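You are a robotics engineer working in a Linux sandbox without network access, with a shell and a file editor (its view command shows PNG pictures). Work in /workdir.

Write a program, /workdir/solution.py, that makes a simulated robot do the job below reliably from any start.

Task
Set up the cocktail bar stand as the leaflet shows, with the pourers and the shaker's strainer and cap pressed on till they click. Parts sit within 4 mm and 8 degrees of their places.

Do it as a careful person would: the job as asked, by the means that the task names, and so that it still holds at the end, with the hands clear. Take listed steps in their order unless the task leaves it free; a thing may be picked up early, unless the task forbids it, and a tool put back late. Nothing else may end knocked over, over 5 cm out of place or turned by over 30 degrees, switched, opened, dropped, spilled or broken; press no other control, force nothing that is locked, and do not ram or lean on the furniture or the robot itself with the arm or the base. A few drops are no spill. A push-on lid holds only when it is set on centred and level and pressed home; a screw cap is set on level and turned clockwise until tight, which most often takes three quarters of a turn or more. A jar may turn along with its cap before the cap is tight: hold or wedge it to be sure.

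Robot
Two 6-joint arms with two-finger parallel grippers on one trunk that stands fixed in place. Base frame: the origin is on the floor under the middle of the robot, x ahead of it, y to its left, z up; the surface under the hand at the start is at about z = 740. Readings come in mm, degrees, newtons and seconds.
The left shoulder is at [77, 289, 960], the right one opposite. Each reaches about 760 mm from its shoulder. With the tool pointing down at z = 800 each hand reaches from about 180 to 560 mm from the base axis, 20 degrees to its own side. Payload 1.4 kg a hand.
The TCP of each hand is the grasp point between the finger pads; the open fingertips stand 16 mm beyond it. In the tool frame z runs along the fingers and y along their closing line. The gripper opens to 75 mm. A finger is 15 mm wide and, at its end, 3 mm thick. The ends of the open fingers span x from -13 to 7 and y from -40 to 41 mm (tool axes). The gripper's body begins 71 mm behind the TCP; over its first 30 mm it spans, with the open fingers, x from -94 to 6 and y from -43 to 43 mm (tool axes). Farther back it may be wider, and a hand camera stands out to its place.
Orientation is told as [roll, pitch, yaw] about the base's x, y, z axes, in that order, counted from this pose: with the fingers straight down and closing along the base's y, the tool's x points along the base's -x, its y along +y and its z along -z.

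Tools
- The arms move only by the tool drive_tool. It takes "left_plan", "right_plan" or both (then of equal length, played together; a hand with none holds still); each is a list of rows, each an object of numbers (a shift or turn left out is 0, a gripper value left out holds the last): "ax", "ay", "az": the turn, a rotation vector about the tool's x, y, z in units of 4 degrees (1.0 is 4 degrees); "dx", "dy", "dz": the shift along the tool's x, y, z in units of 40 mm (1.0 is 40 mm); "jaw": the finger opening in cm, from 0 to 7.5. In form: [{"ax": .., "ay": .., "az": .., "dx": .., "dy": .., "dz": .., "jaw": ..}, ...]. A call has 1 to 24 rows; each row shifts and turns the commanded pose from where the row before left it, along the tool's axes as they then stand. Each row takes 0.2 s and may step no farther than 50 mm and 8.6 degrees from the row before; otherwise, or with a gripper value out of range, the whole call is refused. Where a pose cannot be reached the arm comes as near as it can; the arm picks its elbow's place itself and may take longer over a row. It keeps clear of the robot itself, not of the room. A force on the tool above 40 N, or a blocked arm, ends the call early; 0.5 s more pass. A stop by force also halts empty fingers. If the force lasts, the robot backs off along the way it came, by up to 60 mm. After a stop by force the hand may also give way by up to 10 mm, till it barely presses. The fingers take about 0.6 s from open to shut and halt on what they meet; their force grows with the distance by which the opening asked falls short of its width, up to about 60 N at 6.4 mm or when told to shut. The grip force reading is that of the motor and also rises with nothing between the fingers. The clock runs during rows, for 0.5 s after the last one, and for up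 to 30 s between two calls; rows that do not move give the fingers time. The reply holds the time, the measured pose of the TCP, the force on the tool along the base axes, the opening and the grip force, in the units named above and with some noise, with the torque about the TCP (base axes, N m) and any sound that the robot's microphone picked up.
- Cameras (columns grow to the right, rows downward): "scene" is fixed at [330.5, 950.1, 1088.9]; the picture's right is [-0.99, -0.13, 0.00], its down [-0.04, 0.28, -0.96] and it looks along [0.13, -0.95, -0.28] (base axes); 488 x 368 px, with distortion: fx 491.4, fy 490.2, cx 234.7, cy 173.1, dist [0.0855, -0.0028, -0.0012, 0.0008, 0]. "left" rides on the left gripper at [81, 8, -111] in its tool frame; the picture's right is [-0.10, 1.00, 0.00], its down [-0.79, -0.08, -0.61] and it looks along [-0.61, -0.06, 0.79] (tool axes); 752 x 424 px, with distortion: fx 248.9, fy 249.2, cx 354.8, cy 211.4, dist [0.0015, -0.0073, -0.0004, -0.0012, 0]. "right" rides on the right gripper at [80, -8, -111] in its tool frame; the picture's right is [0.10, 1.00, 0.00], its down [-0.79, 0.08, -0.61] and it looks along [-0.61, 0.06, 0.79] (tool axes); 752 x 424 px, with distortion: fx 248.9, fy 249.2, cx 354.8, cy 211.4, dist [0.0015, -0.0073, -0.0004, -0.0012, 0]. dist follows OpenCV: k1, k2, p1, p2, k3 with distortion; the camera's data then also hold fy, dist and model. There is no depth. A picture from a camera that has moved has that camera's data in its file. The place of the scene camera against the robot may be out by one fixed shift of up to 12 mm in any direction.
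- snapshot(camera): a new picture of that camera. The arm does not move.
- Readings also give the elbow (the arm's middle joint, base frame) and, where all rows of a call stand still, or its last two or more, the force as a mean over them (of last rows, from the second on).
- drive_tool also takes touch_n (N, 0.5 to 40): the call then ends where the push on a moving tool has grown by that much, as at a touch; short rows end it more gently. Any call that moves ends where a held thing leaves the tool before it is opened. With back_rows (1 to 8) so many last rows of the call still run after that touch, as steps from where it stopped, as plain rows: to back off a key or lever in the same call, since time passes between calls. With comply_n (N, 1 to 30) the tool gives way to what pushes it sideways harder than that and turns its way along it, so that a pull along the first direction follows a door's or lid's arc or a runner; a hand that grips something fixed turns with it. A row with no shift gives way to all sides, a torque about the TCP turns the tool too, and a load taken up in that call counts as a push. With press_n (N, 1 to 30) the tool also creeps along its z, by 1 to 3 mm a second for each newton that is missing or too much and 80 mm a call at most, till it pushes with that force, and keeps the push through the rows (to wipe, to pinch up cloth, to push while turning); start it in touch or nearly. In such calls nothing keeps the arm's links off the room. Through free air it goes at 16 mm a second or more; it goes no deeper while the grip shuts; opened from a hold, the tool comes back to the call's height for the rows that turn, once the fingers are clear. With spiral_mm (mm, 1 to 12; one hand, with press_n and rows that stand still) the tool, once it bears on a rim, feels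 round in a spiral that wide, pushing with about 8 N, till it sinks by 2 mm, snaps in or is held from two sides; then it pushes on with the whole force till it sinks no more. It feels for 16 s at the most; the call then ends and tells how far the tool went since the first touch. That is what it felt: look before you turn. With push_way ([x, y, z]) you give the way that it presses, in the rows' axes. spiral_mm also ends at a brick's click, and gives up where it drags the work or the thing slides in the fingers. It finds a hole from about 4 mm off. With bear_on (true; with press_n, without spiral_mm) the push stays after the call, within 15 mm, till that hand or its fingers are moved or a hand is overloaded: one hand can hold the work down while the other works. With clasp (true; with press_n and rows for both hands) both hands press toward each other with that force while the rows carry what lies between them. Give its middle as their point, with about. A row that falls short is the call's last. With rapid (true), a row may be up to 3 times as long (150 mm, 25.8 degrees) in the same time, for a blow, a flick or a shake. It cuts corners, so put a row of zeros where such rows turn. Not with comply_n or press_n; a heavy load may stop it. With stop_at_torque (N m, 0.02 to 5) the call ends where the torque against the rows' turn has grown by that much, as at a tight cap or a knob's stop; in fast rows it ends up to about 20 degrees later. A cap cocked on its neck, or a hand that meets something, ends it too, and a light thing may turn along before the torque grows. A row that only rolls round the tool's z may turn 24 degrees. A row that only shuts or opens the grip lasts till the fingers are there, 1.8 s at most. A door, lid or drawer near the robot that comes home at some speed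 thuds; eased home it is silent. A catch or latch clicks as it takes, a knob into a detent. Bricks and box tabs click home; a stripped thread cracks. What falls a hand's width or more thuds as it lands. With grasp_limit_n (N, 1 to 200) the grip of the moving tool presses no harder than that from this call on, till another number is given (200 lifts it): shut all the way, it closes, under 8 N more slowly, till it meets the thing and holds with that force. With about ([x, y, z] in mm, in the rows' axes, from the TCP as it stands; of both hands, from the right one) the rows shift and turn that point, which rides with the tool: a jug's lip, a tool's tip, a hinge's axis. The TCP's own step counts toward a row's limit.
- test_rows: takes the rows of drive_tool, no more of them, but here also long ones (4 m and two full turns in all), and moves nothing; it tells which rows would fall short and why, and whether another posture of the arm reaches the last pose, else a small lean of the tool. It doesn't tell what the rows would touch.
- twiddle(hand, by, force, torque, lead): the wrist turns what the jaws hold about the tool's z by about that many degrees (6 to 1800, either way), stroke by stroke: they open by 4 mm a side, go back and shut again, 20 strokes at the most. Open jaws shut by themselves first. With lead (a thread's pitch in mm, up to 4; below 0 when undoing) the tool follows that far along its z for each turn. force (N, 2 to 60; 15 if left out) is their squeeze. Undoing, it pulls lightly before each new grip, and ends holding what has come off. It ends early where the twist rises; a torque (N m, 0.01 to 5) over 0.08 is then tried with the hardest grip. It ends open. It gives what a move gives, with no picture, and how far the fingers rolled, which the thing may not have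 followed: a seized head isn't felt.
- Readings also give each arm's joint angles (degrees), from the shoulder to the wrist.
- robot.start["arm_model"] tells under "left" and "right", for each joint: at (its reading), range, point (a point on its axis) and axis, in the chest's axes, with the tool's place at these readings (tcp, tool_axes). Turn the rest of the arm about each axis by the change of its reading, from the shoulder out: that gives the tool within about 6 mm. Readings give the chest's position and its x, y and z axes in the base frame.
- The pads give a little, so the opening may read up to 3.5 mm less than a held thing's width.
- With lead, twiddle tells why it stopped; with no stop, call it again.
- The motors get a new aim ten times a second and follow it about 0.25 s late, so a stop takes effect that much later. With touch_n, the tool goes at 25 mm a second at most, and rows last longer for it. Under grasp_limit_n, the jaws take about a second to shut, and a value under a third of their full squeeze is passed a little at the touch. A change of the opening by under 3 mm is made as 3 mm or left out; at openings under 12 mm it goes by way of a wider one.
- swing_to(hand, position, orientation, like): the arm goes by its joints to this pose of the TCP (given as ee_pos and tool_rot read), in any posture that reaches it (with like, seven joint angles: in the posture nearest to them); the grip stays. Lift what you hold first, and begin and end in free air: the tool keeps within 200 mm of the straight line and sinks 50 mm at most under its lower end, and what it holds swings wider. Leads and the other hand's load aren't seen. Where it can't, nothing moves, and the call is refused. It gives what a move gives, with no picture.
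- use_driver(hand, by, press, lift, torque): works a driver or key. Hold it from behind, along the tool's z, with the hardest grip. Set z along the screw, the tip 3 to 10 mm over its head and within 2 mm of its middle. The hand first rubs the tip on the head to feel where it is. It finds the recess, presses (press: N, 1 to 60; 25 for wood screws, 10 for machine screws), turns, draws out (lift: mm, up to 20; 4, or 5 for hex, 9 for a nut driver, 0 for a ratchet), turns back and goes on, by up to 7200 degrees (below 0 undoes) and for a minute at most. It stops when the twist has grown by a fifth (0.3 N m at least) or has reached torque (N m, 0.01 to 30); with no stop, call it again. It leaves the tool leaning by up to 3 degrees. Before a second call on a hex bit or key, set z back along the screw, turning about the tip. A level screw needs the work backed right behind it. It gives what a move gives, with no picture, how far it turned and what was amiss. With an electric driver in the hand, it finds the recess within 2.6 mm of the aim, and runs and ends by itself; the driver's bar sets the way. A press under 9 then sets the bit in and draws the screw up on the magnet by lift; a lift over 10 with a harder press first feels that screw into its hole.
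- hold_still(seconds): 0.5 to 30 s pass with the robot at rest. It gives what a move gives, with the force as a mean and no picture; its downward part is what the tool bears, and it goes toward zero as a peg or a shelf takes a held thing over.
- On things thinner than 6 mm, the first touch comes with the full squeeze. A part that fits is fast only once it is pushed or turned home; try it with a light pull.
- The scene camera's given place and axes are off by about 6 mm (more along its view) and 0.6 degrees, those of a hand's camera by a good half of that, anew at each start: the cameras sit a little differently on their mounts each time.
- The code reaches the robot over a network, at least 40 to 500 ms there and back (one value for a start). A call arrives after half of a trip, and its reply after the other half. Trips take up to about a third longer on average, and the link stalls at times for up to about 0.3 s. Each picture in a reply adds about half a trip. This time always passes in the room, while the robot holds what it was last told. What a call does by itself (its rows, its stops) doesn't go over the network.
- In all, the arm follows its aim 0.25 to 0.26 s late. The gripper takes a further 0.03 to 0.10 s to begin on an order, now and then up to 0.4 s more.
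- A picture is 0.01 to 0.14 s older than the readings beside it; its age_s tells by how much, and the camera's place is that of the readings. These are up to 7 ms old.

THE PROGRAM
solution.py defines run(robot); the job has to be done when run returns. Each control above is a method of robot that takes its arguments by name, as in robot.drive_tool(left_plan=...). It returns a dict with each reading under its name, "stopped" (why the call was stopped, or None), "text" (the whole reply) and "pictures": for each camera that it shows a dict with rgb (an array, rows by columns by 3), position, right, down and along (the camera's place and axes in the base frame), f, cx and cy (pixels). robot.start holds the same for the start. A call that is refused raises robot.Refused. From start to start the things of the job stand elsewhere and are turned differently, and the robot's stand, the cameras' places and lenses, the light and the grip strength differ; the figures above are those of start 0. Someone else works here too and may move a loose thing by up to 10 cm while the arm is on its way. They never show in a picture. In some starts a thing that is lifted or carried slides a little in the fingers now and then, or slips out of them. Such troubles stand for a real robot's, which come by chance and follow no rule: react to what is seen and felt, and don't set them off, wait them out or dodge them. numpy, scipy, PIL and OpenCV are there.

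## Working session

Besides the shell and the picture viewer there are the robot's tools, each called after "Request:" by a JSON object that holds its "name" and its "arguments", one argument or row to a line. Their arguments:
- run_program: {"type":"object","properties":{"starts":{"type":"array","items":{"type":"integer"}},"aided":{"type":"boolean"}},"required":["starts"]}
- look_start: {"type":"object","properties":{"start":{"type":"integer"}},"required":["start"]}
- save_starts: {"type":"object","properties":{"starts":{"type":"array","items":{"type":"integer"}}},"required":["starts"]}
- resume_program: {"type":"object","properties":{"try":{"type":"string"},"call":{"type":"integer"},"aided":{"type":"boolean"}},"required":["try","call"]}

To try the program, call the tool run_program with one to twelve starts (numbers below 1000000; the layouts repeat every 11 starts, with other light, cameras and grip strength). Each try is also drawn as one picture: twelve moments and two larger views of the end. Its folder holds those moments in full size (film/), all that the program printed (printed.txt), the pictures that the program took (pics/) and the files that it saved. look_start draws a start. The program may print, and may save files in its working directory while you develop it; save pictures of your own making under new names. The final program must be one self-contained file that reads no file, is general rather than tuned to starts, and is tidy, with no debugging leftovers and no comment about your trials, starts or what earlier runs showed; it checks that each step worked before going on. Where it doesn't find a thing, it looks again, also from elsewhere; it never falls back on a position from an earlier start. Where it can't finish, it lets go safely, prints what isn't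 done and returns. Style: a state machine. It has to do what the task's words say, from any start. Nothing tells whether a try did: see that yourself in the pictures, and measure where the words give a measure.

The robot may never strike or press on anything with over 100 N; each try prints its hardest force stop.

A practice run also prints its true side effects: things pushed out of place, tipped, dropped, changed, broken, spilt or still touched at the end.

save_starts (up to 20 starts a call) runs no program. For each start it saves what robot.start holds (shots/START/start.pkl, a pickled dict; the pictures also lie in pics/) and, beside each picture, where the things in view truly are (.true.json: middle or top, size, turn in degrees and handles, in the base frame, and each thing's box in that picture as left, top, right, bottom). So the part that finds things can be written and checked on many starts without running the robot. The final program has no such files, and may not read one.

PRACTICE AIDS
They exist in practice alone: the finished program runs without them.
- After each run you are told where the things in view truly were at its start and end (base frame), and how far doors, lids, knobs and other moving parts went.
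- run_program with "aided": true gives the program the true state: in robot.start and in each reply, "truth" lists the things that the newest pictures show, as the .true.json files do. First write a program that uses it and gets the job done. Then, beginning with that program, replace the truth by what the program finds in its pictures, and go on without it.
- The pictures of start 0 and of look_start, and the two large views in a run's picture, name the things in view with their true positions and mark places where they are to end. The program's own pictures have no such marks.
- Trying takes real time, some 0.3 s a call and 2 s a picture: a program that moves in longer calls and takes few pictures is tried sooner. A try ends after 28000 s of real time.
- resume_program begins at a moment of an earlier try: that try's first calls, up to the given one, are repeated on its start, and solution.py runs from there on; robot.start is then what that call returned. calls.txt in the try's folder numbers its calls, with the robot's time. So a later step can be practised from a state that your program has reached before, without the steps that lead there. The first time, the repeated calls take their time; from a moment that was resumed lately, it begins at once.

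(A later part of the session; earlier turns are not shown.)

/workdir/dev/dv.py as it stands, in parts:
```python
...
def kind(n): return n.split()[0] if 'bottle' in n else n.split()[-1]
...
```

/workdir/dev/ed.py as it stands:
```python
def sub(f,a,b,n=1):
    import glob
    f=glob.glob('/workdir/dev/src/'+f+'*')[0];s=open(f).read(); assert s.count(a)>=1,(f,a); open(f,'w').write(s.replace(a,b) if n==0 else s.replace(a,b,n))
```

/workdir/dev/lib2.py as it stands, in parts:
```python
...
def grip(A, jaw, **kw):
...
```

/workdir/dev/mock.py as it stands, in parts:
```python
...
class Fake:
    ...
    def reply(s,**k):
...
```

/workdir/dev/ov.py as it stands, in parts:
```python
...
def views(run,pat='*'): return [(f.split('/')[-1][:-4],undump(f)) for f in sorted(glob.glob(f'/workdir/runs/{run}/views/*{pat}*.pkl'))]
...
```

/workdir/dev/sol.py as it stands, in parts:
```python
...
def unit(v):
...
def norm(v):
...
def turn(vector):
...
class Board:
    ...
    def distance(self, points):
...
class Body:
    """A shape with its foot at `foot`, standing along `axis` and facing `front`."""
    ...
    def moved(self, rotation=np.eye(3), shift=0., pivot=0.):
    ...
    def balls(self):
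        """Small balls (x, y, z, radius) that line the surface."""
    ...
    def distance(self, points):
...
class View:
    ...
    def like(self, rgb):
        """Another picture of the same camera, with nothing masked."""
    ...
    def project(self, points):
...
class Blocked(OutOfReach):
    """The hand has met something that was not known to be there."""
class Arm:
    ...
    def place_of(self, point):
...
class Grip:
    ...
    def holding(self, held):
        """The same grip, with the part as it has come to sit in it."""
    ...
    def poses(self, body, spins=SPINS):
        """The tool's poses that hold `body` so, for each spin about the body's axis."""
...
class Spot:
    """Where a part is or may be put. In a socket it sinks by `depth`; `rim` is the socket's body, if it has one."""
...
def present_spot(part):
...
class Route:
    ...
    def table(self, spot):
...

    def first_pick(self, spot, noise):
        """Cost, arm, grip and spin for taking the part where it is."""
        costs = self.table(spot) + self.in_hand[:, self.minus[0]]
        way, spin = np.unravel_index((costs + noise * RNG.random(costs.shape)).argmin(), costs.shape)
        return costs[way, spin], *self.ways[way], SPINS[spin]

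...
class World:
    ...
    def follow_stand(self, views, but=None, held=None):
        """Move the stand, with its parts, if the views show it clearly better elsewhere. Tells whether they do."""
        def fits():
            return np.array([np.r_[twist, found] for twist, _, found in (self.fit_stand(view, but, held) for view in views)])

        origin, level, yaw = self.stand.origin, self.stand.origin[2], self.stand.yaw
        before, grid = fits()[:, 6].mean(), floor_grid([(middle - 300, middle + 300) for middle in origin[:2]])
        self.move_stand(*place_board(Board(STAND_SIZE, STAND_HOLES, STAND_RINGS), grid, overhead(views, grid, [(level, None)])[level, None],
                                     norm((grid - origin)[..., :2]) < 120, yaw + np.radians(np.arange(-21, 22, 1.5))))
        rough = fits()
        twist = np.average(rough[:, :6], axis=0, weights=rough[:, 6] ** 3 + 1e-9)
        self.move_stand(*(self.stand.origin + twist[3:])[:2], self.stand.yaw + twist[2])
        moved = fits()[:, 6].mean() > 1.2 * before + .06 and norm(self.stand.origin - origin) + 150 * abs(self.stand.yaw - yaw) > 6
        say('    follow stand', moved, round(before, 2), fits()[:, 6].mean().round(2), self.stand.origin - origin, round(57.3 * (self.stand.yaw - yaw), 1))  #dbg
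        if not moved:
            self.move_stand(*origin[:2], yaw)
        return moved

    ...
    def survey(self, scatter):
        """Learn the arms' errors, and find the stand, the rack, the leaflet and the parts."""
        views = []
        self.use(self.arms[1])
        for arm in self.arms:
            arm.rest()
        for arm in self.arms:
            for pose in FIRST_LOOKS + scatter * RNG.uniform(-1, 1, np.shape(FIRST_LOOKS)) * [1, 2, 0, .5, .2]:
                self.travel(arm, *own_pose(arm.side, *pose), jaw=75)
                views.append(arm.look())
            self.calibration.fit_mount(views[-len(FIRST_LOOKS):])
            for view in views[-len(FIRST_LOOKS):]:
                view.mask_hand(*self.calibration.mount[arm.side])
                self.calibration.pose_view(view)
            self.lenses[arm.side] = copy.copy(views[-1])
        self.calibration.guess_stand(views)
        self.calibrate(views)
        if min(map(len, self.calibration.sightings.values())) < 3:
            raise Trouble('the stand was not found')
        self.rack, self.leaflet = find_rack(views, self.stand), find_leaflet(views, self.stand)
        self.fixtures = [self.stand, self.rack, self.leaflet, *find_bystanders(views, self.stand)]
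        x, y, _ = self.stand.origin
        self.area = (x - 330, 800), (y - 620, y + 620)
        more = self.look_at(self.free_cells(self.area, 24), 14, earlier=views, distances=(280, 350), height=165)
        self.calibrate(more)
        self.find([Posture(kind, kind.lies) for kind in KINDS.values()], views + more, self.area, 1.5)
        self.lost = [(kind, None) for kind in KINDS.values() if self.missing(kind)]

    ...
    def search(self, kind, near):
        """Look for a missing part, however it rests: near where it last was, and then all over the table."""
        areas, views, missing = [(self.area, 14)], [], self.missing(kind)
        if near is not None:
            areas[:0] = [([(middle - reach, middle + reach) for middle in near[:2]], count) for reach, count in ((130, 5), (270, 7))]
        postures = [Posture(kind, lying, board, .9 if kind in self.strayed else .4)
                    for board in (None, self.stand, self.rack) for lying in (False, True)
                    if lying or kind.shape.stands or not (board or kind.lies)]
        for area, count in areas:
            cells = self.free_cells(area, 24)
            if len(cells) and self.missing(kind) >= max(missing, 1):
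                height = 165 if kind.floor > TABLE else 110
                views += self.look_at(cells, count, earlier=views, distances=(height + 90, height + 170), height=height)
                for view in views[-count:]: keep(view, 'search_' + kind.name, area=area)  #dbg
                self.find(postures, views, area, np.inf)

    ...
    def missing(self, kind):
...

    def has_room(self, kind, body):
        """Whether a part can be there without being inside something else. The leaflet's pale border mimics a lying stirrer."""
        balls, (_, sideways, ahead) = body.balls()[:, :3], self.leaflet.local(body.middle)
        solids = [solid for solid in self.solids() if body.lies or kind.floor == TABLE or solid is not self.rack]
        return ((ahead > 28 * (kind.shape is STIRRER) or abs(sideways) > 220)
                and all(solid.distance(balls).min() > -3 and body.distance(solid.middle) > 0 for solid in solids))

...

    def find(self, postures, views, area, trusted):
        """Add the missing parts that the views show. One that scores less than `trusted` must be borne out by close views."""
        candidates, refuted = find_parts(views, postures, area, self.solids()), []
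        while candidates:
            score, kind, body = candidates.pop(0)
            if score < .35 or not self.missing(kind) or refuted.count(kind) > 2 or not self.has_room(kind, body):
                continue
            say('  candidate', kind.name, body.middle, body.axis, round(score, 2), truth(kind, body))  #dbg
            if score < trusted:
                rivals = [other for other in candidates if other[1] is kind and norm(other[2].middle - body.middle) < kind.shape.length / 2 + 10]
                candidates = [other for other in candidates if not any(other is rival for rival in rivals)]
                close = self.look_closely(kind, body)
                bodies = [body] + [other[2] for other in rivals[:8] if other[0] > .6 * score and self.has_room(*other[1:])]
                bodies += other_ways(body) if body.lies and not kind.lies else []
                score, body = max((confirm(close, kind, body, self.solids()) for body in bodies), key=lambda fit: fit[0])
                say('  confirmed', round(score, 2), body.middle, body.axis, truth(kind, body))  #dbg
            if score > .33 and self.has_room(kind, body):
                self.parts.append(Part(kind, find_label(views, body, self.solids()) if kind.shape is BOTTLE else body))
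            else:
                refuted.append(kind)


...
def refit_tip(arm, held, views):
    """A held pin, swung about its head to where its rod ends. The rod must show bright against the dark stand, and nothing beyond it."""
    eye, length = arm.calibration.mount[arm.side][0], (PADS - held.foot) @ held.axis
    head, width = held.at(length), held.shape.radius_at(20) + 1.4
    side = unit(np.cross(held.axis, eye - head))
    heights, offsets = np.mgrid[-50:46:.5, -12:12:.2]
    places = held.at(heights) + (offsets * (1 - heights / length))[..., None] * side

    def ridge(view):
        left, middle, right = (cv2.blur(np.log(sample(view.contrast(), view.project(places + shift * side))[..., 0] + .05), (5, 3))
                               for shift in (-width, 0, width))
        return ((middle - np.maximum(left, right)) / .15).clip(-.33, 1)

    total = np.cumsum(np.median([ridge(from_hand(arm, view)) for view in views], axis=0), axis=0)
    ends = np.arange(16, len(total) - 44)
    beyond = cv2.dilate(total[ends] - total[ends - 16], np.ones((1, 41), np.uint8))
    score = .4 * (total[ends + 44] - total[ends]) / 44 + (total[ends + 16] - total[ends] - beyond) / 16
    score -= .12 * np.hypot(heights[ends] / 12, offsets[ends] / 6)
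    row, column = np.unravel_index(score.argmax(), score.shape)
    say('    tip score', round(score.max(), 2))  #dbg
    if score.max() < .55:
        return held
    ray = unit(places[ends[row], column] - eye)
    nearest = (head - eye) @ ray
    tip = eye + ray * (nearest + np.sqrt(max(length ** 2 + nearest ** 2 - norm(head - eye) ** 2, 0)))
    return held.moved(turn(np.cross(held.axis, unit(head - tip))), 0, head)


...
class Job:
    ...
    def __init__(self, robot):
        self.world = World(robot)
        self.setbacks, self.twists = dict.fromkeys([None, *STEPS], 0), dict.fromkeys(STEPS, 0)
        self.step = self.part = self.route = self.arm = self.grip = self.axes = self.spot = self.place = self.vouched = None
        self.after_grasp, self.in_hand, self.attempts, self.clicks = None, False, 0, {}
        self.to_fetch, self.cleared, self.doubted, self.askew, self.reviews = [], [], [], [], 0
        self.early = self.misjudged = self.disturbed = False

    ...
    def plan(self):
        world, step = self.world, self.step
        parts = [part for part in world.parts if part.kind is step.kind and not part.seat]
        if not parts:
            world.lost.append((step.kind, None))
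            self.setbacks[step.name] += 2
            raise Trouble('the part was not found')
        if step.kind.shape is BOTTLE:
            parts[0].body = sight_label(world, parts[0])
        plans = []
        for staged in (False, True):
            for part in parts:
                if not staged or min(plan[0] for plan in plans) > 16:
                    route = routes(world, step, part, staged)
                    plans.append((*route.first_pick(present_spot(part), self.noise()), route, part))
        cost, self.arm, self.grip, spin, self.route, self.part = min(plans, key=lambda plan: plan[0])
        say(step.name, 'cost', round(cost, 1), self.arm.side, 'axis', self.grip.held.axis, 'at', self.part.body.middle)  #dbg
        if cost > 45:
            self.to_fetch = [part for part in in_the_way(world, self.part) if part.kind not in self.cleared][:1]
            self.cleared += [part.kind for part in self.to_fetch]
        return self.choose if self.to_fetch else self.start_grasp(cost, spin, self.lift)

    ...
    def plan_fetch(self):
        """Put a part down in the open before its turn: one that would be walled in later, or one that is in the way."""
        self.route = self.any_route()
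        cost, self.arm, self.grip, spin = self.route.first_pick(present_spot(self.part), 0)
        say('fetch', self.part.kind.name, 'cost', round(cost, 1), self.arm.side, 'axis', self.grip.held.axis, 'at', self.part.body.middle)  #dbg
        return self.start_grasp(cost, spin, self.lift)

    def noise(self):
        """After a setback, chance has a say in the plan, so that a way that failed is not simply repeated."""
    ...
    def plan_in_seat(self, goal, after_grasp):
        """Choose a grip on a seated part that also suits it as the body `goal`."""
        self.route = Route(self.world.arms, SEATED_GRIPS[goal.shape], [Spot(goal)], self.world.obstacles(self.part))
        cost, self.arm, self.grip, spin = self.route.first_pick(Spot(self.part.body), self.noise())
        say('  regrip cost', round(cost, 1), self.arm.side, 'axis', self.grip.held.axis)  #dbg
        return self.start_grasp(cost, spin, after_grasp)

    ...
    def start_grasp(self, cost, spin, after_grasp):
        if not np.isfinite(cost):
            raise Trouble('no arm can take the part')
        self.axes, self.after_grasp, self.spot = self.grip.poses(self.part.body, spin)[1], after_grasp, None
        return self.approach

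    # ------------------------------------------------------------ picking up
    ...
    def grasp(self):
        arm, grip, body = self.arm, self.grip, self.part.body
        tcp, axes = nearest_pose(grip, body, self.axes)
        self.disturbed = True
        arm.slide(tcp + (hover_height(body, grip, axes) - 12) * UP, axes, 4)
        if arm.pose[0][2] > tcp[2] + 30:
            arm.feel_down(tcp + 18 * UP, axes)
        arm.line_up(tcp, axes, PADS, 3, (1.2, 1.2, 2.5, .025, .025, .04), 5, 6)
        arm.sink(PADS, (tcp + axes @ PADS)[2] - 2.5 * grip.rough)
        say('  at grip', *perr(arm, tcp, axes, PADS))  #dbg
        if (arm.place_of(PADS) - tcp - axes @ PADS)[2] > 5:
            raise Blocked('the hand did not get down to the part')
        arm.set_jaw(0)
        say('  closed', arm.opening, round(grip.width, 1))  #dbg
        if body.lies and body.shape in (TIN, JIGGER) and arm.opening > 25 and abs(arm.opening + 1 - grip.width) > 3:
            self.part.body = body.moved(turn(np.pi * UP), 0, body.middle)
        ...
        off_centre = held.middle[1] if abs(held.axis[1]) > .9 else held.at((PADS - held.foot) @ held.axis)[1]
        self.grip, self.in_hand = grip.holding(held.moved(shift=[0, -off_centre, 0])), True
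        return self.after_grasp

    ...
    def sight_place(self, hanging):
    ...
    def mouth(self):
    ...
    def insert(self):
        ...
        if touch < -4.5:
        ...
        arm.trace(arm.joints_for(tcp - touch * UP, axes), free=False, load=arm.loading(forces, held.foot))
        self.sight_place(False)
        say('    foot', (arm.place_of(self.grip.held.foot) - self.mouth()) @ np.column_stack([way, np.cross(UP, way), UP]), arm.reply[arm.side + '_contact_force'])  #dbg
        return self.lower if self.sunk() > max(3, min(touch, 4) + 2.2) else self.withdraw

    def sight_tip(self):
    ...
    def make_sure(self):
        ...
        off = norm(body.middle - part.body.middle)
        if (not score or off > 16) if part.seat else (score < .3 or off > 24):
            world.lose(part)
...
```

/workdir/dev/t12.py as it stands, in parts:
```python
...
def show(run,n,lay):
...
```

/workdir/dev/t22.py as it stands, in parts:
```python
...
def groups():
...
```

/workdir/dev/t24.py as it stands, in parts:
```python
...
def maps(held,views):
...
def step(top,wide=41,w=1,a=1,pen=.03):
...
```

```bash
cd /workdir/dev; cat > t25.py <<'E'
from t22 import *
from t24 import maps
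rows=[]
for run,ids,g in groups():
    was=g[0].was;length=(PADS-was.foot)@was.axis
    if was.shape is PICK or length>110: continue
    own=[]
    for v in g:
        o=v.like(v.rgb);o.eye,o.axes=v.mount;own.append(o)
    R,H,O,P=maps(was,own)
    R=(R/.15).clip(-.33,1);total=np.cumsum(R,0);ends=np.arange(16,len(total)-44)
    beyond=cv2.dilate(total[ends]-total[ends-16],np.ones((1,41),np.uint8))
    s=.4*(total[ends+44]-total[ends])/44+(total[ends+16]-total[ends]-beyond)/16
    h,o=H[ends],O[ends]
    out=[]
    for pen in (.12*np.hypot(h/12,o/6),.12*np.hypot(h/4,o/2)):
        q=s-pen;k=np.unravel_index(q.argmax(),q.shape);out.append(f'h{h[k]:6.1f} o{o[k]:5.1f} s{s[k]:.2f} q{q[k]:.2f} px{own[0].project(P[ends][k]).round().astype(int)}')
    print(run,ids[0],len(g),f'lean {np.degrees(np.arccos(-was.axis[2])):.0f} L{length:.0f}',' | '.join(out))
E
./py t25.py | grep -v "^047_start147" | awk '{print}' | cut -c1-150 | tail -75
```

```text
040_start18 191 3 lean 60 L76 h   2.0 o  0.6 s1.32 q1.30 px[365  69] | h   2.0 o  0.6 s1.32 q1.25 px[365  69]
040_start21 196 3 lean 68 L74 h  -3.0 o  0.2 s1.57 q1.54 px[369  49] | h  -3.0 o  0.0 s1.57 q1.48 px[369  49]
040_start21 199 3 lean 78 L74 h   0.5 o -0.2 s1.48 q1.48 px[369  48] | h   0.5 o -0.2 s1.48 q1.46 px[369  48]
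040_start9 130 3 lean 61 L77 h   3.5 o  0.0 s1.36 q1.33 px[368  67] | h   3.5 o  0.0 s1.36 q1.26 px[368  67]
040_start9 133 3 lean 56 L76 h  -1.0 o  0.4 s1.66 q1.65 px[367  65] | h  -1.0 o  0.4 s1.66 q1.62 px[367  65]
040_start9 136 3 lean 58 L75 h  -1.0 o  0.0 s1.54 q1.53 px[367  65] | h  -0.5 o  0.0 s1.53 q1.52 px[367  66]
043_start20 356 3 lean 62 L72 h   0.0 o  0.4 s1.59 q1.58 px[361  53] | h   0.0 o  0.0 s1.57 q1.57 px[362  53]
043_start29 236 3 lean 62 L72 h  -0.5 o  0.2 s1.36 q1.36 px[358  67] | h  -0.5 o  0.2 s1.36 q1.34 px[358  67]
043_start29 239 3 lean 64 L72 h   0.5 o  0.0 s1.20 q1.20 px[358  66] | h   0.5 o  0.0 s1.20 q1.19 px[358  66]
043_start29 242 3 lean 63 L73 h   1.0 o -0.2 s1.11 q1.10 px[357  67] | h   1.0 o -0.2 s1.11 q1.07 px[357  67]
043_start32 283 3 lean 62 L69 h  -6.0 o  0.0 s1.59 q1.53 px[365  50] | h  -6.0 o  0.0 s1.59 q1.41 px[365  50]
043_start32 286 3 lean 79 L73 h   2.0 o -1.4 s1.46 q1.42 px[367  48] | h   2.0 o -1.4 s1.46 q1.35 px[367  48]
043_start32 289 3 lean 71 L75 h   2.0 o  1.2 s1.38 q1.35 px[365  46] | h   2.0 o  1.2 s1.38 q1.29 px[365  46]
044_start117 156 3 lean 61 L70 h   3.0 o  1.8 s1.39 q1.34 px[362  79] | h   3.0 o  1.8 s1.39 q1.25 px[362  79]
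044_start117 159 3 lean 55 L69 h  -2.5 o -0.6 s1.52 q1.49 px[363  77] | h  -2.5 o -0.4 s1.51 q1.44 px[363  77]
044_start119 153 3 lean 62 L72 h  -1.0 o  0.8 s1.46 q1.44 px[368  67] | h  -1.0 o  0.8 s1.46 q1.41 px[368  67]
044_start120 161 3 lean 62 L72 h  -0.5 o -0.8 s1.58 q1.56 px[361  62] | h  -0.5 o -0.4 s1.57 q1.54 px[360  61]
045_start125 183 3 lean 67 L74 h   4.5 o -0.8 s0.98 q0.93 px[360  65] | h   4.0 o -0.8 s0.97 q0.84 px[360  64]
045_start125 186 3 lean 48 L74 h -13.0 o  2.0 s1.71 q1.57 px[361  61] | h -13.0 o  2.0 s1.71 q1.30 px[361  61]
045_start125 189 3 lean 65 L71 h  -0.5 o -0.8 s1.43 q1.42 px[361  63] | h  -0.5 o -0.8 s1.43 q1.38 px[361  63]
045_start125 192 3 lean 65 L71 h  -0.5 o  0.2 s1.46 q1.46 px[361  63] | h  -0.5 o  0.2 s1.46 q1.44 px[361  63]
045_start125 195 3 lean 66 L71 h   0.0 o -1.0 s1.28 q1.26 px[363  64] | h   0.0 o -0.8 s1.27 q1.23 px[362  64]
045_start125 198 3 lean 65 L71 h   0.0 o  0.0 s1.30 q1.30 px[363  64] | h   0.0 o  0.0 s1.30 q1.30 px[363  64]
045_start125 201 3 lean 65 L71 h  -1.0 o -0.4 s1.32 q1.31 px[364  63] | h  -0.5 o -0.4 s1.32 q1.29 px[364  64]
045_start127 223 3 lean 67 L77 h   0.5 o -1.4 s1.45 q1.42 px[342  65] | h   0.5 o -1.4 s1.45 q1.36 px[342  65]
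046_start139 55 3 lean 63 L74 h  -0.5 o  0.4 s1.45 q1.44 px[363  48] | h  -0.5 o  0.4 s1.45 q1.43 px[363  48]
046_start139 58 3 lean 63 L76 h   0.0 o  0.0 s1.37 q1.37 px[363  46] | h   0.0 o  0.0 s1.37 q1.37 px[363  46]
046_start139 61 3 lean 62 L77 h   1.0 o -0.6 s1.36 q1.34 px[364  47] | h   0.5 o -0.6 s1.35 q1.31 px[364  46]
046_start142 63 3 lean 61 L71 h   1.0 o  0.8 s1.31 q1.30 px[368  70] | h   1.0 o  0.8 s1.31 q1.26 px[368  70]
047_start145 117 3 lean 68 L75 h   1.0 o -0.4 s0.99 q0.98 px[346  61] | h   1.0 o -0.4 s0.99 q0.95 px[346  61]
047_start145 120 3 lean 65 L74 h  -1.5 o -1.0 s1.36 q1.34 px[348  61] | h  -1.5 o -0.8 s1.36 q1.29 px[347  62]
047_start145 123 3 lean 69 L71 h  15.0 o-11.2 s1.09 q0.82 px[367  96] | h  -2.5 o  1.6 s0.66 q0.54 px[344  62]
047_start145 126 3 lean 41 L71 h -25.0 o  8.8 s1.54 q1.24 px[351  64] | h -25.0 o  8.8 s1.54 q0.63 px[351  64]
047_start145 129 3 lean 79 L72 h   2.0 o -8.4 s1.09 q0.92 px[370  61] | h   2.0 o -8.4 s1.09 q0.59 px[370  61]
047_start145 132 3 lean 71 L72 h  13.0 o 10.4 s1.15 q0.91 px[351  88] | h  14.0 o -2.8 s0.93 q0.48 px[371  92]
047_start145 135 3 lean 45 L72 h -21.5 o  1.0 s1.44 q1.22 px[348  60] | h -21.5 o  1.0 s1.44 q0.79 px[348  60]
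047_start145 138 3 lean 81 L70 h  -0.5 o-10.4 s0.75 q0.54 px[371  57] | h  -0.5 o-10.4 s0.75 q0.13 px[371  57]
047_start145 141 3 lean 81 L72 h   3.0 o  8.2 s1.40 q1.23 px[332  65] | h   2.5 o -5.4 s1.26 q0.92 px[360  62]
047_start145 144 3 lean 69 L74 h  14.0 o -2.8 s1.03 q0.88 px[341  90] | h  14.0 o -2.8 s1.03 q0.58 px[341  90]
047_start145 147 3 lean 43 L73 h -25.5 o -4.8 s1.63 q1.36 px[345  56] | h -25.5 o -4.8 s1.63 q0.81 px[345  56]
047_start145 150 3 lean 81 L72 h  -0.5 o-10.6 s0.87 q0.66 px[368  52] | h  -1.5 o -8.2 s0.79 q0.30 px[363  50]
047_start145 158 3 lean 65 L69 h  -0.5 o -1.6 s1.02 q0.99 px[350  74] | h  -0.5 o -1.2 s1.01 q0.93 px[349  74]
047_start150 124 3 lean 67 L74 h   1.0 o  1.6 s1.26 q1.22 px[344  62] | h   1.0 o  1.6 s1.26 q1.16 px[344  62]
047_start150 127 3 lean 64 L71 h  -2.5 o  0.0 s1.40 q1.38 px[344  62] | h  -2.5 o  0.0 s1.40 q1.33 px[344  62]
047_start152 134 3 lean 68 L78 h   3.5 o -0.8 s1.09 q1.05 px[373  55] | h   2.0 o -0.6 s1.06 q0.99 px[373  52]
047_start152 137 3 lean 61 L78 h  -6.5 o  2.2 s1.54 q1.46 px[370  44] | h  -6.5 o  1.6 s1.53 q1.31 px[371  44]
047_start152 140 3 lean 74 L78 h  17.5 o-10.8 s1.03 q0.75 px[383  84] | h   3.5 o -0.6 s0.55 q0.44 px[370  49]
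047_start152 143 3 lean 44 L78 h -33.5 o  7.8 s1.66 q1.29 px[376  35] | h -33.5 o  7.8 s1.66 q0.55 px[376  35]
047_start152 146 3 lean 84 L76 h  -0.5 o -3.6 s1.07 q0.99 px[386  37] | h  -0.5 o -3.4 s1.06 q0.85 px[386  37]
047_start152 149 3 lean 88 L76 h   2.5 o -1.2 s1.24 q1.21 px[387  47] | h   2.5 o -1.2 s1.24 q1.14 px[387  47]
047_start152 152 3 lean 73 L76 h  18.0 o -6.8 s1.15 q0.93 px[389  91] | h   4.0 o  7.0 s1.05 q0.61 px[372  54]
```

```bash
cd /workdir; grep -B1 "did not get down" runs/04[0-7]*/printed.txt | grep -v "^--" | paste - - | sed 's/runs.//; s/.printed.txt//g' | cut -c1-150; echo; sed -n 344,400p runs/047_start150/printed.txt | grep -v "stand \|rim \|^\[" | cut -c1-150;  sed -n 244,275p runs/047_start150/printed.txt | grep -v "stand \|rim \|^\[" | cut -c1-150; sed -n 185,264p dev/src/e_find.py
```

```text
043_start13-  at grip [-3.7  5.6 64.4] [2.7 1.2 0.4]	runs/043_start13:TROUBLE green pourer: the hand did not get down to the part
043_start13-  at grip [-20.7 -10.7  51.1] [-1.6  4.5  0.7]	runs/043_start13:TROUBLE green pourer: the hand did not get down to the part
043_start14-  at grip [ 5.6  1.7 23.4] [ 0.2 -1.5  0.3]	runs/043_start14:TROUBLE strainer: the hand did not get down to the part
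043_start14-  at grip [ 9.4 -4.9 20.7] [-1.2 -2.5  0. ]	runs/043_start14:TROUBLE cap: the hand did not get down to the part
043_start14-  at grip [ 4.3 -2.1 19.3] [ 0.5 -2.1  0.6]	runs/043_start14:TROUBLE cap: the hand did not get down to the part
043_start14-  at grip [ 4.5 -2.8  5.5] [-0.3 -1.3  0.1]	runs/043_start14:TROUBLE cap: the hand did not get down to the part
043_start14-  at grip [ 4.2  1.2 45.5] [ 5.3 -6.9 -2.9]	runs/043_start14:TROUBLE cap: the hand did not get down to the part
043_start20-  at grip [4.1 1.4 8.9] [ 0.2 -0.8 -0.4]	runs/043_start20:TROUBLE red pourer: the hand did not get down to the part
043_start32-  at grip [-7.4 13.2 12.8] [ 1.4  2.2 -0.2]	runs/043_start32:TROUBLE red pourer: the hand did not get down to the part
044_start118-  at grip [1.6 0.6 8.5] [ 0.5 -0.2  0.1]	runs/044_start118:TROUBLE stirrer: the hand did not get down to the part
047_start152-  at grip [ 1.7 -1.   6. ] [-0.9  0.6  0.7]	runs/047_start152:TROUBLE stirrer: the hand did not get down to the part
047_start152-  at grip [ 3.  -2.   8.1] [-1.1  0.5  0.1]	runs/047_start152:TROUBLE stirrer: the hand did not get down to the part
047_start152-  at grip [2.9 0.1 7.1] [-0.7  0.5  0.3]	runs/047_start152:TROUBLE stirrer: the hand did not get down to the part
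047_start152-  at grip [ 1.3 -0.6  6.5] [-0.5  0.5  0.4]	runs/047_start152:TROUBLE stirrer: the hand did not get down to the part
047_start152-  at grip [ 2.4 -0.6  7.1] [-1.6  1.1  1. ]	runs/047_start152:TROUBLE stirrer: the hand did not get down to the part
047_start152-  at grip [-0.1  2.6  9.1] [0.  0.6 0.3]	runs/047_start152:TROUBLE stirrer: the hand did not get down to the part

DROP muddler [626.6  -7.2 875.6]
   ! call 480 drive_tool {'heard': 'thud'}
TROUBLE muddler: forced drop
  candidate muddler [492.3  74.  781.6] [ 0.  1. -0.] 0.52 T[96, -108, -6] z[737.0, 815.0] tilt69 yaw93.0
  confirmed 0.54 [492.3  54.6 783.5] [-0.  1. -0.] T[96, -89, -8] z[737.0, 815.0] tilt69 yaw93.0
muddler cost 17.7 left axis [-0.8 -0.  -0.6] at [492.3  54.6 783.5]
    sight [10.8  2.5 -0.2] [0.2 0.  2.8] 0.0 T[85, -91, -7] z[737.0, 815.0] tilt69 yaw93.0
TROUBLE muddler: the part is not where it was
  make sure 0.35 [ 0.5 -4.1  4.5] T[95, -84, -12] z[737.0, 815.0] tilt69 yaw93.0
muddler cost 16.9 left axis [-0.8 -0.  -0.6] at [492.8  50.5 788. ]
    sight [ 9.5 -6.7  0.2] [-0.2  0.   2.4] 0.0 T[86, -78, -12] z[737.0, 815.0] tilt69 yaw93.0
  at grip [-1.9 -0.1 -0.9] [-0.5  0.9  0.1]
  closed 0.0 22.0
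TROUBLE muddler: the fingers did not close on the part
  make sure 0.27 [23.5  6.4 -3.4] T[72, -91, -9] z[737.0, 815.0] tilt69 yaw93.0
TROUBLE muddler: the part is lost
  candidate muddler [598.  -31.5 770.4] [ 0.9  0.  -0.3] 1.09 T[-10, -2, 6] z[737.0, 815.0] tilt69 yaw93.0
  confirmed 1.46 [585.7 -39.2 767.4] [ 1.   0.2 -0.3] T[2, 5, 9] z[737.0, 815.0] tilt69 yaw93.0
  candidate muddler [549.8 118.9 781.6] [-0.5  0.9 -0. ] 0.62 T[38, -153, -6] z[737.0, 815.0] tilt69 yaw93.0
  confirmed 0.69 [562.2 140.8 770.1] [-0.1 -1.   0.2] T[26, -175, 6] z[737.0, 815.0] tilt69 yaw93.0
  candidate muddler [470.7  45.4 781.6] [-0.1 -1.  -0. ] 0.57 T[117, -79, -6] z[737.0, 815.0] tilt69 yaw93.0
  confirmed 0.66 [498.  49. 780.] [-0.  -1.   0.1] T[90, -83, -4] z[737.0, 815.0] tilt69 yaw93.0
  candidate muddler [577.2 -32.5 780.2] [ 0.9  0.  -0.5] 0.87 T[11, -1, -4] z[737.0, 815.0] tilt69 yaw93.0
  confirmed 1.01 [581.8 -31.1 776.4] [-0.9  0.1  0.4] T[6, -3, 0] z[737.0, 815.0] tilt69 yaw93.0
muddler cost 44.6 left axis [-0.8 -0.  -0.6] at [581.8 -31.1 776.4]
    sight [-2.1 -1.7 -0.4] [ 0.1  0.6 -4.1] 0.63 T[8, -1, 0] z[737.0, 815.0] tilt69 yaw93.0
    lag [ 5.6 -3.1 18.3]
TROUBLE muddler: the hand has met something
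  make sure 1.49 [ 5.4  3.6 -4.3] T[3, -5, 4] z[737.0, 815.0] tilt69 yaw93.0
muddler cost 47.8 left axis [ 0.8 -0.  -0.6] at [585.1 -29.2 771.7]
TROUBLE stirrer: forced drop
  make sure 0 [0. 0. 0.] T[-72, -42, -56] z[735.0, 791.0] tilt103 yaw-51.0
TROUBLE stirrer: the part is lost
  candidate stirrer [388.2 -64.9 761.6] [-0.7 -0.7 -0.2] 2.65 T[0, -3, 1] z[735.0, 791.0] tilt103 yaw-51.0
  confirmed 1.18 [389.1 -62.6 761.2] [-0.6 -0.7 -0.2] T[-1, -5, 2] z[735.0, 791.0] tilt103 yaw-51.0
stirrer cost 34.5 left axis [-0.9 -0.  -0.5] at [389.1 -62.6 761.2]
    lag [ 0.3 -1.7  2.8]
    lag [ 0.1 -1.5  3.4]
    lag [ 0.7 -0.2  3. ]
    sight [ 2.1 -1.9 -0.1] [-0.   0.  -1.3] 0.0 T[-3, -3, 2] z[735.0, 791.0] tilt103 yaw-51.0
TROUBLE stirrer: the part is not where it was
  make sure 0.62 [ 3.  -0.5 -3.2] T[-4, -5, 5] z[735.0, 791.0] tilt103 yaw-51.0
stirrer cost 25.0 left axis [-0.9 -0.  -0.4] at [392.1 -63.1 758. ]
    lag [-0.1  1.1 -2.2]
    sight [-2.4 -3.   0.2] [ 0.1 -0.1  0.1] 0.0 T[-2, -2, 5] z[735.0, 791.0] tilt103 yaw-51.0
    lag [-0.6  1.6 -1.1]
    return Body(bottle.shape, bottle.foot, bottle.axis, out[score.argmax()])


def fit_body(view, body, spread, pivot, hidden, blurs=(3, 2, 1.2)):
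    """Fit a part's outline in one view. Gives the body, what the view tells of its pose, and the share found."""
    def edges(rotation, shift):
        points, ways = body.moved(rotation, shift, pivot).edges(view.eye)
        good = view.shows(points)
        good[good] = ~hidden(points[good])
        return points[good], ways[good]

    twist, information, found = fit_edges(view, edges, pivot, spread, blurs)
    return body.twisted(twist, pivot), information, found


def spread_along(axes, turns, shifts):
    """A covariance of turn and shift, from their sizes along the columns of `axes`."""
    both = np.kron(np.eye(2), axes)
    return both @ np.diag(np.r_[turns, shifts] ** 2) @ both.T


def resting_spread(body, loose=1.):
    """How far a resting part may be from where it is thought to be."""
    turns = [.02 * loose, .02 * loose, .15] if body.lies else [.004, .004, .001] if body.shape.stands else [.03, .03, .001]
    return spread_along(np.eye(3), np.multiply(turns, loose), [4 * loose, 4 * loose, .7 * loose ** (1 + body.lies)])


def in_sight(view, points, solids):
    return view.shows(points) & ~hidden_by(solids, view.eye, points)


def glint(view, centre):
    """How much brighter the highlight on a steel ball is than what surrounds the ball, as a logarithm."""
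    side, (radius, angle) = unit(np.cross(UP, view.eye - centre)), np.mgrid[0:14:.7, 0:2 * np.pi:.2]
    points = centre + radius[..., None] * heading(angle)[..., :2] @ [side, unit(np.cross(view.eye - centre, side))]
    blue = sample(view.rgb, view.project(points))[..., 2] / view.wood[2] + .1
    return np.log(np.percentile(blue[radius < 7], 97) / np.percentile(blue[radius > 10], 80))


def sight(view, kind, body, solids, spread):
    """A resting part in a close view: its body, the doubt that is left, and how well it shows (0 if it doesn't)."""
    pivot = body.at(kind.heights[-1])
    seen, information, _ = fit_body(view, body, spread, pivot, lambda points: hidden_by(solids, view.eye, points), (4, 3, 2, 1.2))
    points, ways = seen.edges(view.eye)
    good, shift = in_sight(view, points, solids), (seen.at(kind.heights[-1]) - pivot)[:2]
    if good.sum() < 8 or shift @ np.linalg.solve(spread[3:5, 3:5], shift) > 3.5 ** 2:
        say('    sight none', good.sum(), shift)  #dbg
        return body, spread, 0.
    outline = dot(sample(view.edge_field(1.2), view.project(points[good])), doubled(view.normals(points[good], ways[good])))
    score = outline.sum() / max(good.sum(), len(good) / 3)
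    if kind.shape is STIRRER:
        # Any straight edge mimics the rod, so the ball has to show too.
        ball = norm(points[good] - seen.at(kind.heights[-1])) < 9
        score = min(score, outline[ball].sum() / max(ball.sum(), 8))
        score *= np.clip(glint(view, seen.at(kind.heights[-1])) / .6, 0, 1.4) if body.lies else 1
    score *= np.clip(view.colour_fill(seen, kind.colour, .4) / .4, 0, 1)
    say('    sight', seen.middle - body.middle, ang(seen.axes @ body.axes.T), round(score, 2), truth(kind, seen))  #dbg
    keep(view, 'sight_' + kind.name, body=seen, was=body, solids=solids)  #dbg
    return seen, np.linalg.inv(np.linalg.inv(spread) + information), score * (score > .09)


def other_ways(body):
    """A fallen part may also lie farther along, or end for end; a slim one also with its other end propped up."""
    along = body.shape.length * unit(body.axis * [1, 1, 0])
    flips = [0 * UP, UP] + ([unit(np.cross(UP, along))] if body.shape.length > 8 * body.shape.radius else [])
    return [body.moved(turn(np.pi * flip), share * along, body.middle) for flip in flips for share in np.arange(-2, 3) / 8]


def confirm(views, kind, body, solids):
    """Fit a part in each view, within what the ones before allow. Gives how well they show it (0 unless two do) and its body."""
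    def fit(order, loose):
        now, spread, scores = body, resting_spread(body, loose), []
        for view in order:
            seen, left, score = sight(view, kind, now, solids, spread)
            if score:
                now, spread = seen, left + np.diag([.004] * 3 + [2., 2., 1.5]) ** 2
                scores.append(score)
        return sum(scores) * (len(scores) > 1), now

    return max((fit(views[k:] + views[:k], loose) for k in range(max(len(views), 1)) for loose in (1, 2)), key=lambda fit: fit[0])
```

```bash
cd /workdir; cat > dev/t26.py <<'E'
import re,glob,collections,numpy as np
T=collections.defaultdict(lambda:([],[]))
for f in sorted(glob.glob('/workdir/runs/04[3-7]*/printed.txt')):
    state='';kind=''
    for l in open(f):
        if l.startswith('['): state=l.split()[-1]
        if l.startswith('  candidate'): kind=l.split()[1]
        m=re.match(r'  confirmed (\S+) .*T\[(.*?)\]',l)
        if m:
            off=np.linalg.norm([int(x) for x in m[2].split(',')]);T[state,kind][int(off>22)].append(float(m[1]))
for k,(a,b) in sorted(T.items()): print(k,'true',sorted(a),'false',sorted(x for x in b if x>.2),len(b))
E
dev/py dev/t26.py | cut -c1-330; sed -n 1,12p dev/src/b_shapes.py; grep -n "class Body" -A40 dev/src/b_shapes.py
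```

```text
('search', 'cap') true [1.12] false [] 0
('search', 'jar') true [1.09, 1.13, 1.89, 1.91] false [] 0
('search', 'jigger') true [0.77, 0.96, 0.98, 1.18] false [0.27] 2
('search', 'muddler') true [1.01, 1.02, 1.46, 1.64, 2.04, 2.05, 2.07] false [0.54, 0.66, 0.69] 3
('search', 'orange') true [2.03] false [1.38] 1
('search', 'pick') true [0.88, 1.11, 1.14, 1.22, 1.29, 1.3, 1.49, 1.55, 1.57, 1.58, 1.63, 1.76, 1.78, 1.8, 1.89, 1.93, 1.99, 2.04] false [0.63, 0.69] 6
('search', 'pourer') true [1.16, 1.21, 1.23, 1.23, 1.28, 1.28, 1.3, 1.3, 1.32, 1.32, 1.46, 1.48, 1.5] false [] 5
('search', 'red') true [1.86] false [] 0
('search', 'stirrer') true [0.0, 0.0, 0.26, 0.34, 0.4, 0.41, 0.42, 0.43, 0.43, 0.48, 0.48, 0.59, 0.61, 0.62, 0.69, 0.69, 0.88, 0.88, 0.95, 0.99, 1.06, 1.17, 1.18, 1.47] false [0.21, 0.22, 0.23, 0.27, 0.3, 0.31, 0.33, 0.33, 0.35, 0.36, 0.36, 0.36, 0.36, 0.42, 0.5, 0.51, 0.59, 0.6, 0.75] 35
('search', 'strainer') true [0.53] false [] 2
('search', 'tin') true [0.62, 0.75, 0.91, 0.99] false [0.31, 0.49, 0.65] 3
('survey', 'cap') true [0.89, 0.92, 0.92] false [] 0
('survey', 'jigger') true [0.77, 0.78, 0.82, 0.82, 0.83, 0.85, 0.85, 0.87, 0.87, 0.9, 0.91, 0.91, 0.92, 0.97, 0.98, 1.01] false [] 0
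('survey', 'orange') true [1.77, 1.93] false [] 0
('survey', 'pick') true [0.93, 0.93, 0.94, 0.97, 1.14, 1.17, 1.19, 1.21] false [0.58] 1
('survey', 'pourer') true [0.97, 1.04, 1.06, 1.08, 1.08, 1.11, 1.12, 1.14, 1.19, 1.2, 1.21, 1.25, 1.25, 1.25, 1.26, 1.26, 1.26, 1.27, 1.29, 1.34, 1.35, 1.36, 1.39, 1.41, 1.42, 1.49] false [] 0
('survey', 'stirrer') true [0.36, 0.41, 0.52, 0.53, 0.54, 0.55, 0.59, 0.6, 0.62, 0.63, 0.63, 0.64, 0.65, 0.65, 0.66, 0.67, 0.67, 0.67, 0.68, 0.69, 0.72, 0.72, 0.72, 0.73, 0.74] false [] 0
('survey', 'strainer') true [0.55, 0.59, 0.6, 0.63, 0.63, 0.64, 0.66, 0.77, 0.92, 0.93, 0.93, 0.93, 1.02] false [] 0
('survey', 'tin') true [1.04, 1.05, 1.05, 1.07, 1.13, 1.19, 1.22] false [] 0


# ---------------------------------------------------------------- the things (mm)

TABLE = 740.


class Board:
    """A wooden block with round holes; its origin is the middle of its top, x to its back."""

    def __init__(self, size, holes, rings=()):
        self.half, self.thickness, self.holes, self.rings = np.array(size[:2]) / 2, size[2], holes, rings
155:class Body:
156-    """A shape with its foot at `foot`, standing along `axis` and facing `front`."""
157-
158-    def __init__(self, shape, foot, axis=UP, front=(-1., .01, .01)):
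159-        self.shape, self.foot, self.axis = shape, np.array(foot, float), np.array(axis, float)
160-        side = unit(np.cross(self.axis, front))
161-        self.front = np.cross(side, self.axis)
162-        self.axes = np.column_stack([self.front, side, self.axis])
163-        self.middle, self.reach = self.at(shape.length / 2), np.hypot(shape.length / 2, shape.radius)
164-        self.lies = bool(self.axis[2] < .7)
165-
166-    def at(self, height):
167-        return self.foot + np.asarray(height, float)[..., None] * self.axis
168-
169-    def moved(self, rotation=np.eye(3), shift=0., pivot=0.):
170-        return Body(self.shape, rotation @ (self.foot - pivot) + pivot + shift, rotation @ self.axis, rotation @ self.front)
171-
172-    def twisted(self, twist, pivot):
173-        return self.moved(turn(twist[:3]), twist[3:], pivot)
174-
175-    def seen_from(self, tcp, axes):
176-        """The same body, told in a tool's frame."""
177-        return self.moved(axes.T, -tcp, tcp)
178-
179-    def carried(self, tcp, axes):
180-        """A body that is told in a tool's frame, as it is in the room."""
181-        return self.moved(axes, tcp)
182-
183-    def balls(self):
184-        """Small balls (x, y, z, radius) that line the surface."""
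185-        balls = []
186-        for height in np.linspace(2, self.shape.length - 2, int(self.shape.length / 14) + 2):
187-            radius = max(self.shape.radius_at(height + np.array([-4, 0, 4])).max() - 2, 0)
188-            out = heading(np.linspace(0, 2 * np.pi, int(radius / 2.5) + (4 if radius > 1 else 1), endpoint=False))
189-            balls.append(np.c_[self.at(height) + radius * out @ self.axes.T, 2 + 0 * out[:, 0]])
190-        return np.vstack(balls)
191-
192-    def distance(self, points):
193-        height = (points - self.foot) @ self.axis
194-        out = norm(points - self.at(height))
195-        inner = height.clip(0, self.shape.length)
```

```bash
cd /workdir/dev; cp -r src src_bak8; ./py - <<'E'
from ed import sub
# tip
sub('j', '''    """A held pin, swung about its head to where its rod ends. The rod must show bright against the dark stand, and nothing beyond it."""
''', '''    """A held pin, moved to where its rod ends: the rod shows bright against the dark stand, and nothing does beyond it.

    A pin that is held by its head swings readily between the pads; one that is held by its rod hardly does.
    """
''')
sub('j', """    side = unit(np.cross(held.axis, eye - head))
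    heights""", """    side = unit(np.cross(held.axis, eye - head))
    lengthwise, sideways, swing = (12, 6, 8) if length > .75 * held.shape.length else (5, 1.5, 1.5)
    heights""")
sub('j', "np.hypot(heights[ends] / 12, offsets[ends] / 6)", "np.hypot(heights[ends] / lengthwise, offsets[ends] / sideways)")
sub('j', """    ray = unit(places[ends[row], column] - eye)
    nearest = (head - eye) @ ray
    tip = eye + ray * (nearest + np.sqrt(max(length ** 2 + nearest ** 2 - norm(head - eye) ** 2, 0)))
    return held.moved(turn(np.cross(held.axis, unit(head - tip))), 0, head)
""", """    tips = eye + np.arange(100, 330, .1)[:, None] * unit(places[ends[row], column] - eye)
    tip = tips[np.hypot(norm(tips - head) - length, norm(tips - held.foot) / swing).argmin()]
    return Body(held.shape, tip, unit(head - tip), held.front)
""")
# lower
sub('l', """        self.sight_place(False)
        say('    foot', arm.place_of(self.grip.held.foot) - self.mouth(), arm.reply[arm.side + '_contact_force'])  #dbg
        off = norm((arm.place_of(self.grip.held.foot) - self.mouth())[:2])
""", """        aimed_at = self.mouth()
        self.sight_place(False)
        say('    foot', arm.place_of(self.grip.held.foot) - self.mouth(), arm.reply[arm.side + '_contact_force'])  #dbg
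        off = norm((arm.place_of(self.grip.held.foot) - [aimed_at, self.mouth()])[:, :2]).min()
""")
# follow stand
sub('i', "moved = fits()[:, 6].mean() > 1.2 * before + .06 and", "moved = fits()[:, 6].mean() > max(1.2 * before + .06, .24) and")
# search
sub('i', "areas, views, missing = [(self.area, 14)], [], self.missing(kind)", "areas, views, missing = [(self.area, 14, .33)], [], self.missing(kind)")
sub('i', "areas[:0] = [([(middle - reach, middle + reach) for middle in near[:2]], count) for reach, count in ((130, 5), (270, 7))]",
 "areas[:0] = [(near[:2, None] + [-reach, reach], count, proof) for reach, count, proof in ((130, 5, .72), (270, 7, .6))]")
sub('i', "for area, count in areas:", "for area, count, proof in areas:")
sub('i', "self.find(postures, views, area, np.inf)", "self.find(postures, views, area, np.inf, proof)")
sub('i', "views + more, self.area, 1.5)", "views + more, self.area, 1.5, .33)")
sub('i', '''def find(self, postures, views, area, trusted):
        """Add the missing parts that the views show. One that scores less than `trusted` must be borne out by close views."""''',
 '''def find(self, postures, views, area, trusted, proof):
        """Add the missing parts that the views show. One that scores less than `trusted` must score `proof` in close views."""''')
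sub('i', "if score > .33 and self.has_room(kind, body):", "if score > proof and self.has_room(kind, body, 12 if score > .72 else 3):")
sub('i', "def has_room(self, kind, body):", "def has_room(self, kind, body, overlap=3):")
sub('i', """        return ((ahead > 28 * (kind.shape is STIRRER) or abs(sideways) > 220)
                and all(solid.distance(balls).min() > -3 and""", """        return ((ahead > 28 * (kind.shape is STIRRER) or abs(sideways) > 220) and balls[:, 2].min() > TABLE - 12
                and all(solid.distance(balls).min() > -overlap and""")
sub('l', "else (score < .3 or off > 24):", "else (score < min(.28 + .04 * self.setbacks[self.step.name], .5) or off > 24):")
# grasp of a lying part
sub('l', """        if (arm.place_of(PADS) - tcp - axes @ PADS)[2] > 5:
            raise Blocked('the hand did not get down to the part')
""", """        short = (arm.place_of(PADS) - tcp - axes @ PADS)[2]
        if short > (10 if body.lies else 5):
            raise Blocked('the hand did not get down to the part')
        # Fingertips that stop short of a lying part rest on its floor, so it lies higher than was thought.
        body = body.moved(shift=max(short - 4, 0) * body.lies * UP)
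""")
# shun failed grasps
sub('h', '''    def first_pick(self, spot, noise):
        """Cost, arm, grip and spin for taking the part where it is."""
        costs = self.table(spot) + self.in_hand[:, self.minus[0]]
        way, spin = np.unravel_index((costs + noise * RNG.random(costs.shape)).argmin(), costs.shape)
''', '''    def first_pick(self, spot, noise, failed):
        """Cost, arm, grip and spin for taking the part where it is. Tool axes like those that have `failed` are shunned."""
        costs = self.table(spot) + self.in_hand[:, self.minus[0]]
        axes = np.array([grip.poses(spot.body)[1] for _, grip in self.ways])
        repeats = sum((axes * other).sum((2, 3)) > 2.8 for other in failed)
        way, spin = np.unravel_index((costs + 2 * repeats ** 2 + noise * RNG.random(costs.shape)).argmin(), costs.shape)
''')
sub('l', "route.first_pick(present_spot(part), self.noise())", "route.first_pick(present_spot(part), self.noise(), self.tried)")
sub('l', "self.route.first_pick(present_spot(self.part), 0)", "self.route.first_pick(present_spot(self.part), 0, self.tried)")
sub('l', "self.route.first_pick(Spot(self.part.body), self.noise())", "self.route.first_pick(Spot(self.part.body), self.noise(), self.tried)")
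sub('l', """after_grasp, None
        return self.approach""", """after_grasp, None
        self.tried.append(self.axes)
        return self.approach""")
sub('l', "self.grip, self.in_hand = grip.holding(held.moved(shift=[0, -off_centre, 0])), True", "self.grip, self.in_hand, self.tried = grip.holding(held.moved(shift=[0, -off_centre, 0])), True, []")
sub('l', "self.to_fetch, self.cleared, self.doubted, self.askew, self.reviews = [], [], [], [], 0", "self.to_fetch, self.cleared, self.doubted, self.askew, self.tried, self.reviews = [], [], [], [], [], 0")
E
grep -n "area" src/e_find.py | head -20; grep -n "follow stand True" ../runs/04*/printed.txt | cut -c1-120
```

```text
12:def floor_grid(area):
14:    return np.mgrid[area[0][0]:area[0][1]:CELL, area[1][0]:area[1][1]:CELL, 0:1][..., 0].T.astype(np.float32)
120:def likely_spots(views, postures, area, solids):
122:    grid, spots = floor_grid(area), {}
143:def find_parts(views, postures, area, solids):
145:    trials = [(posture, body) for posture, spots in likely_spots(views, postures, area, solids).items()
../runs/043_start32/printed.txt:737:    follow stand True 0.16 0.31 [-2.3 -0.5  0. ] 1.5
../runs/047_start150/printed.txt:43:    follow stand True 0.0 0.11 [88.7 17.6  0. ] -3.0
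../runs/047_start150/printed.txt:60:    follow stand True 0.1 0.43 [-88.7 -16.7   0. ] 3.0
```

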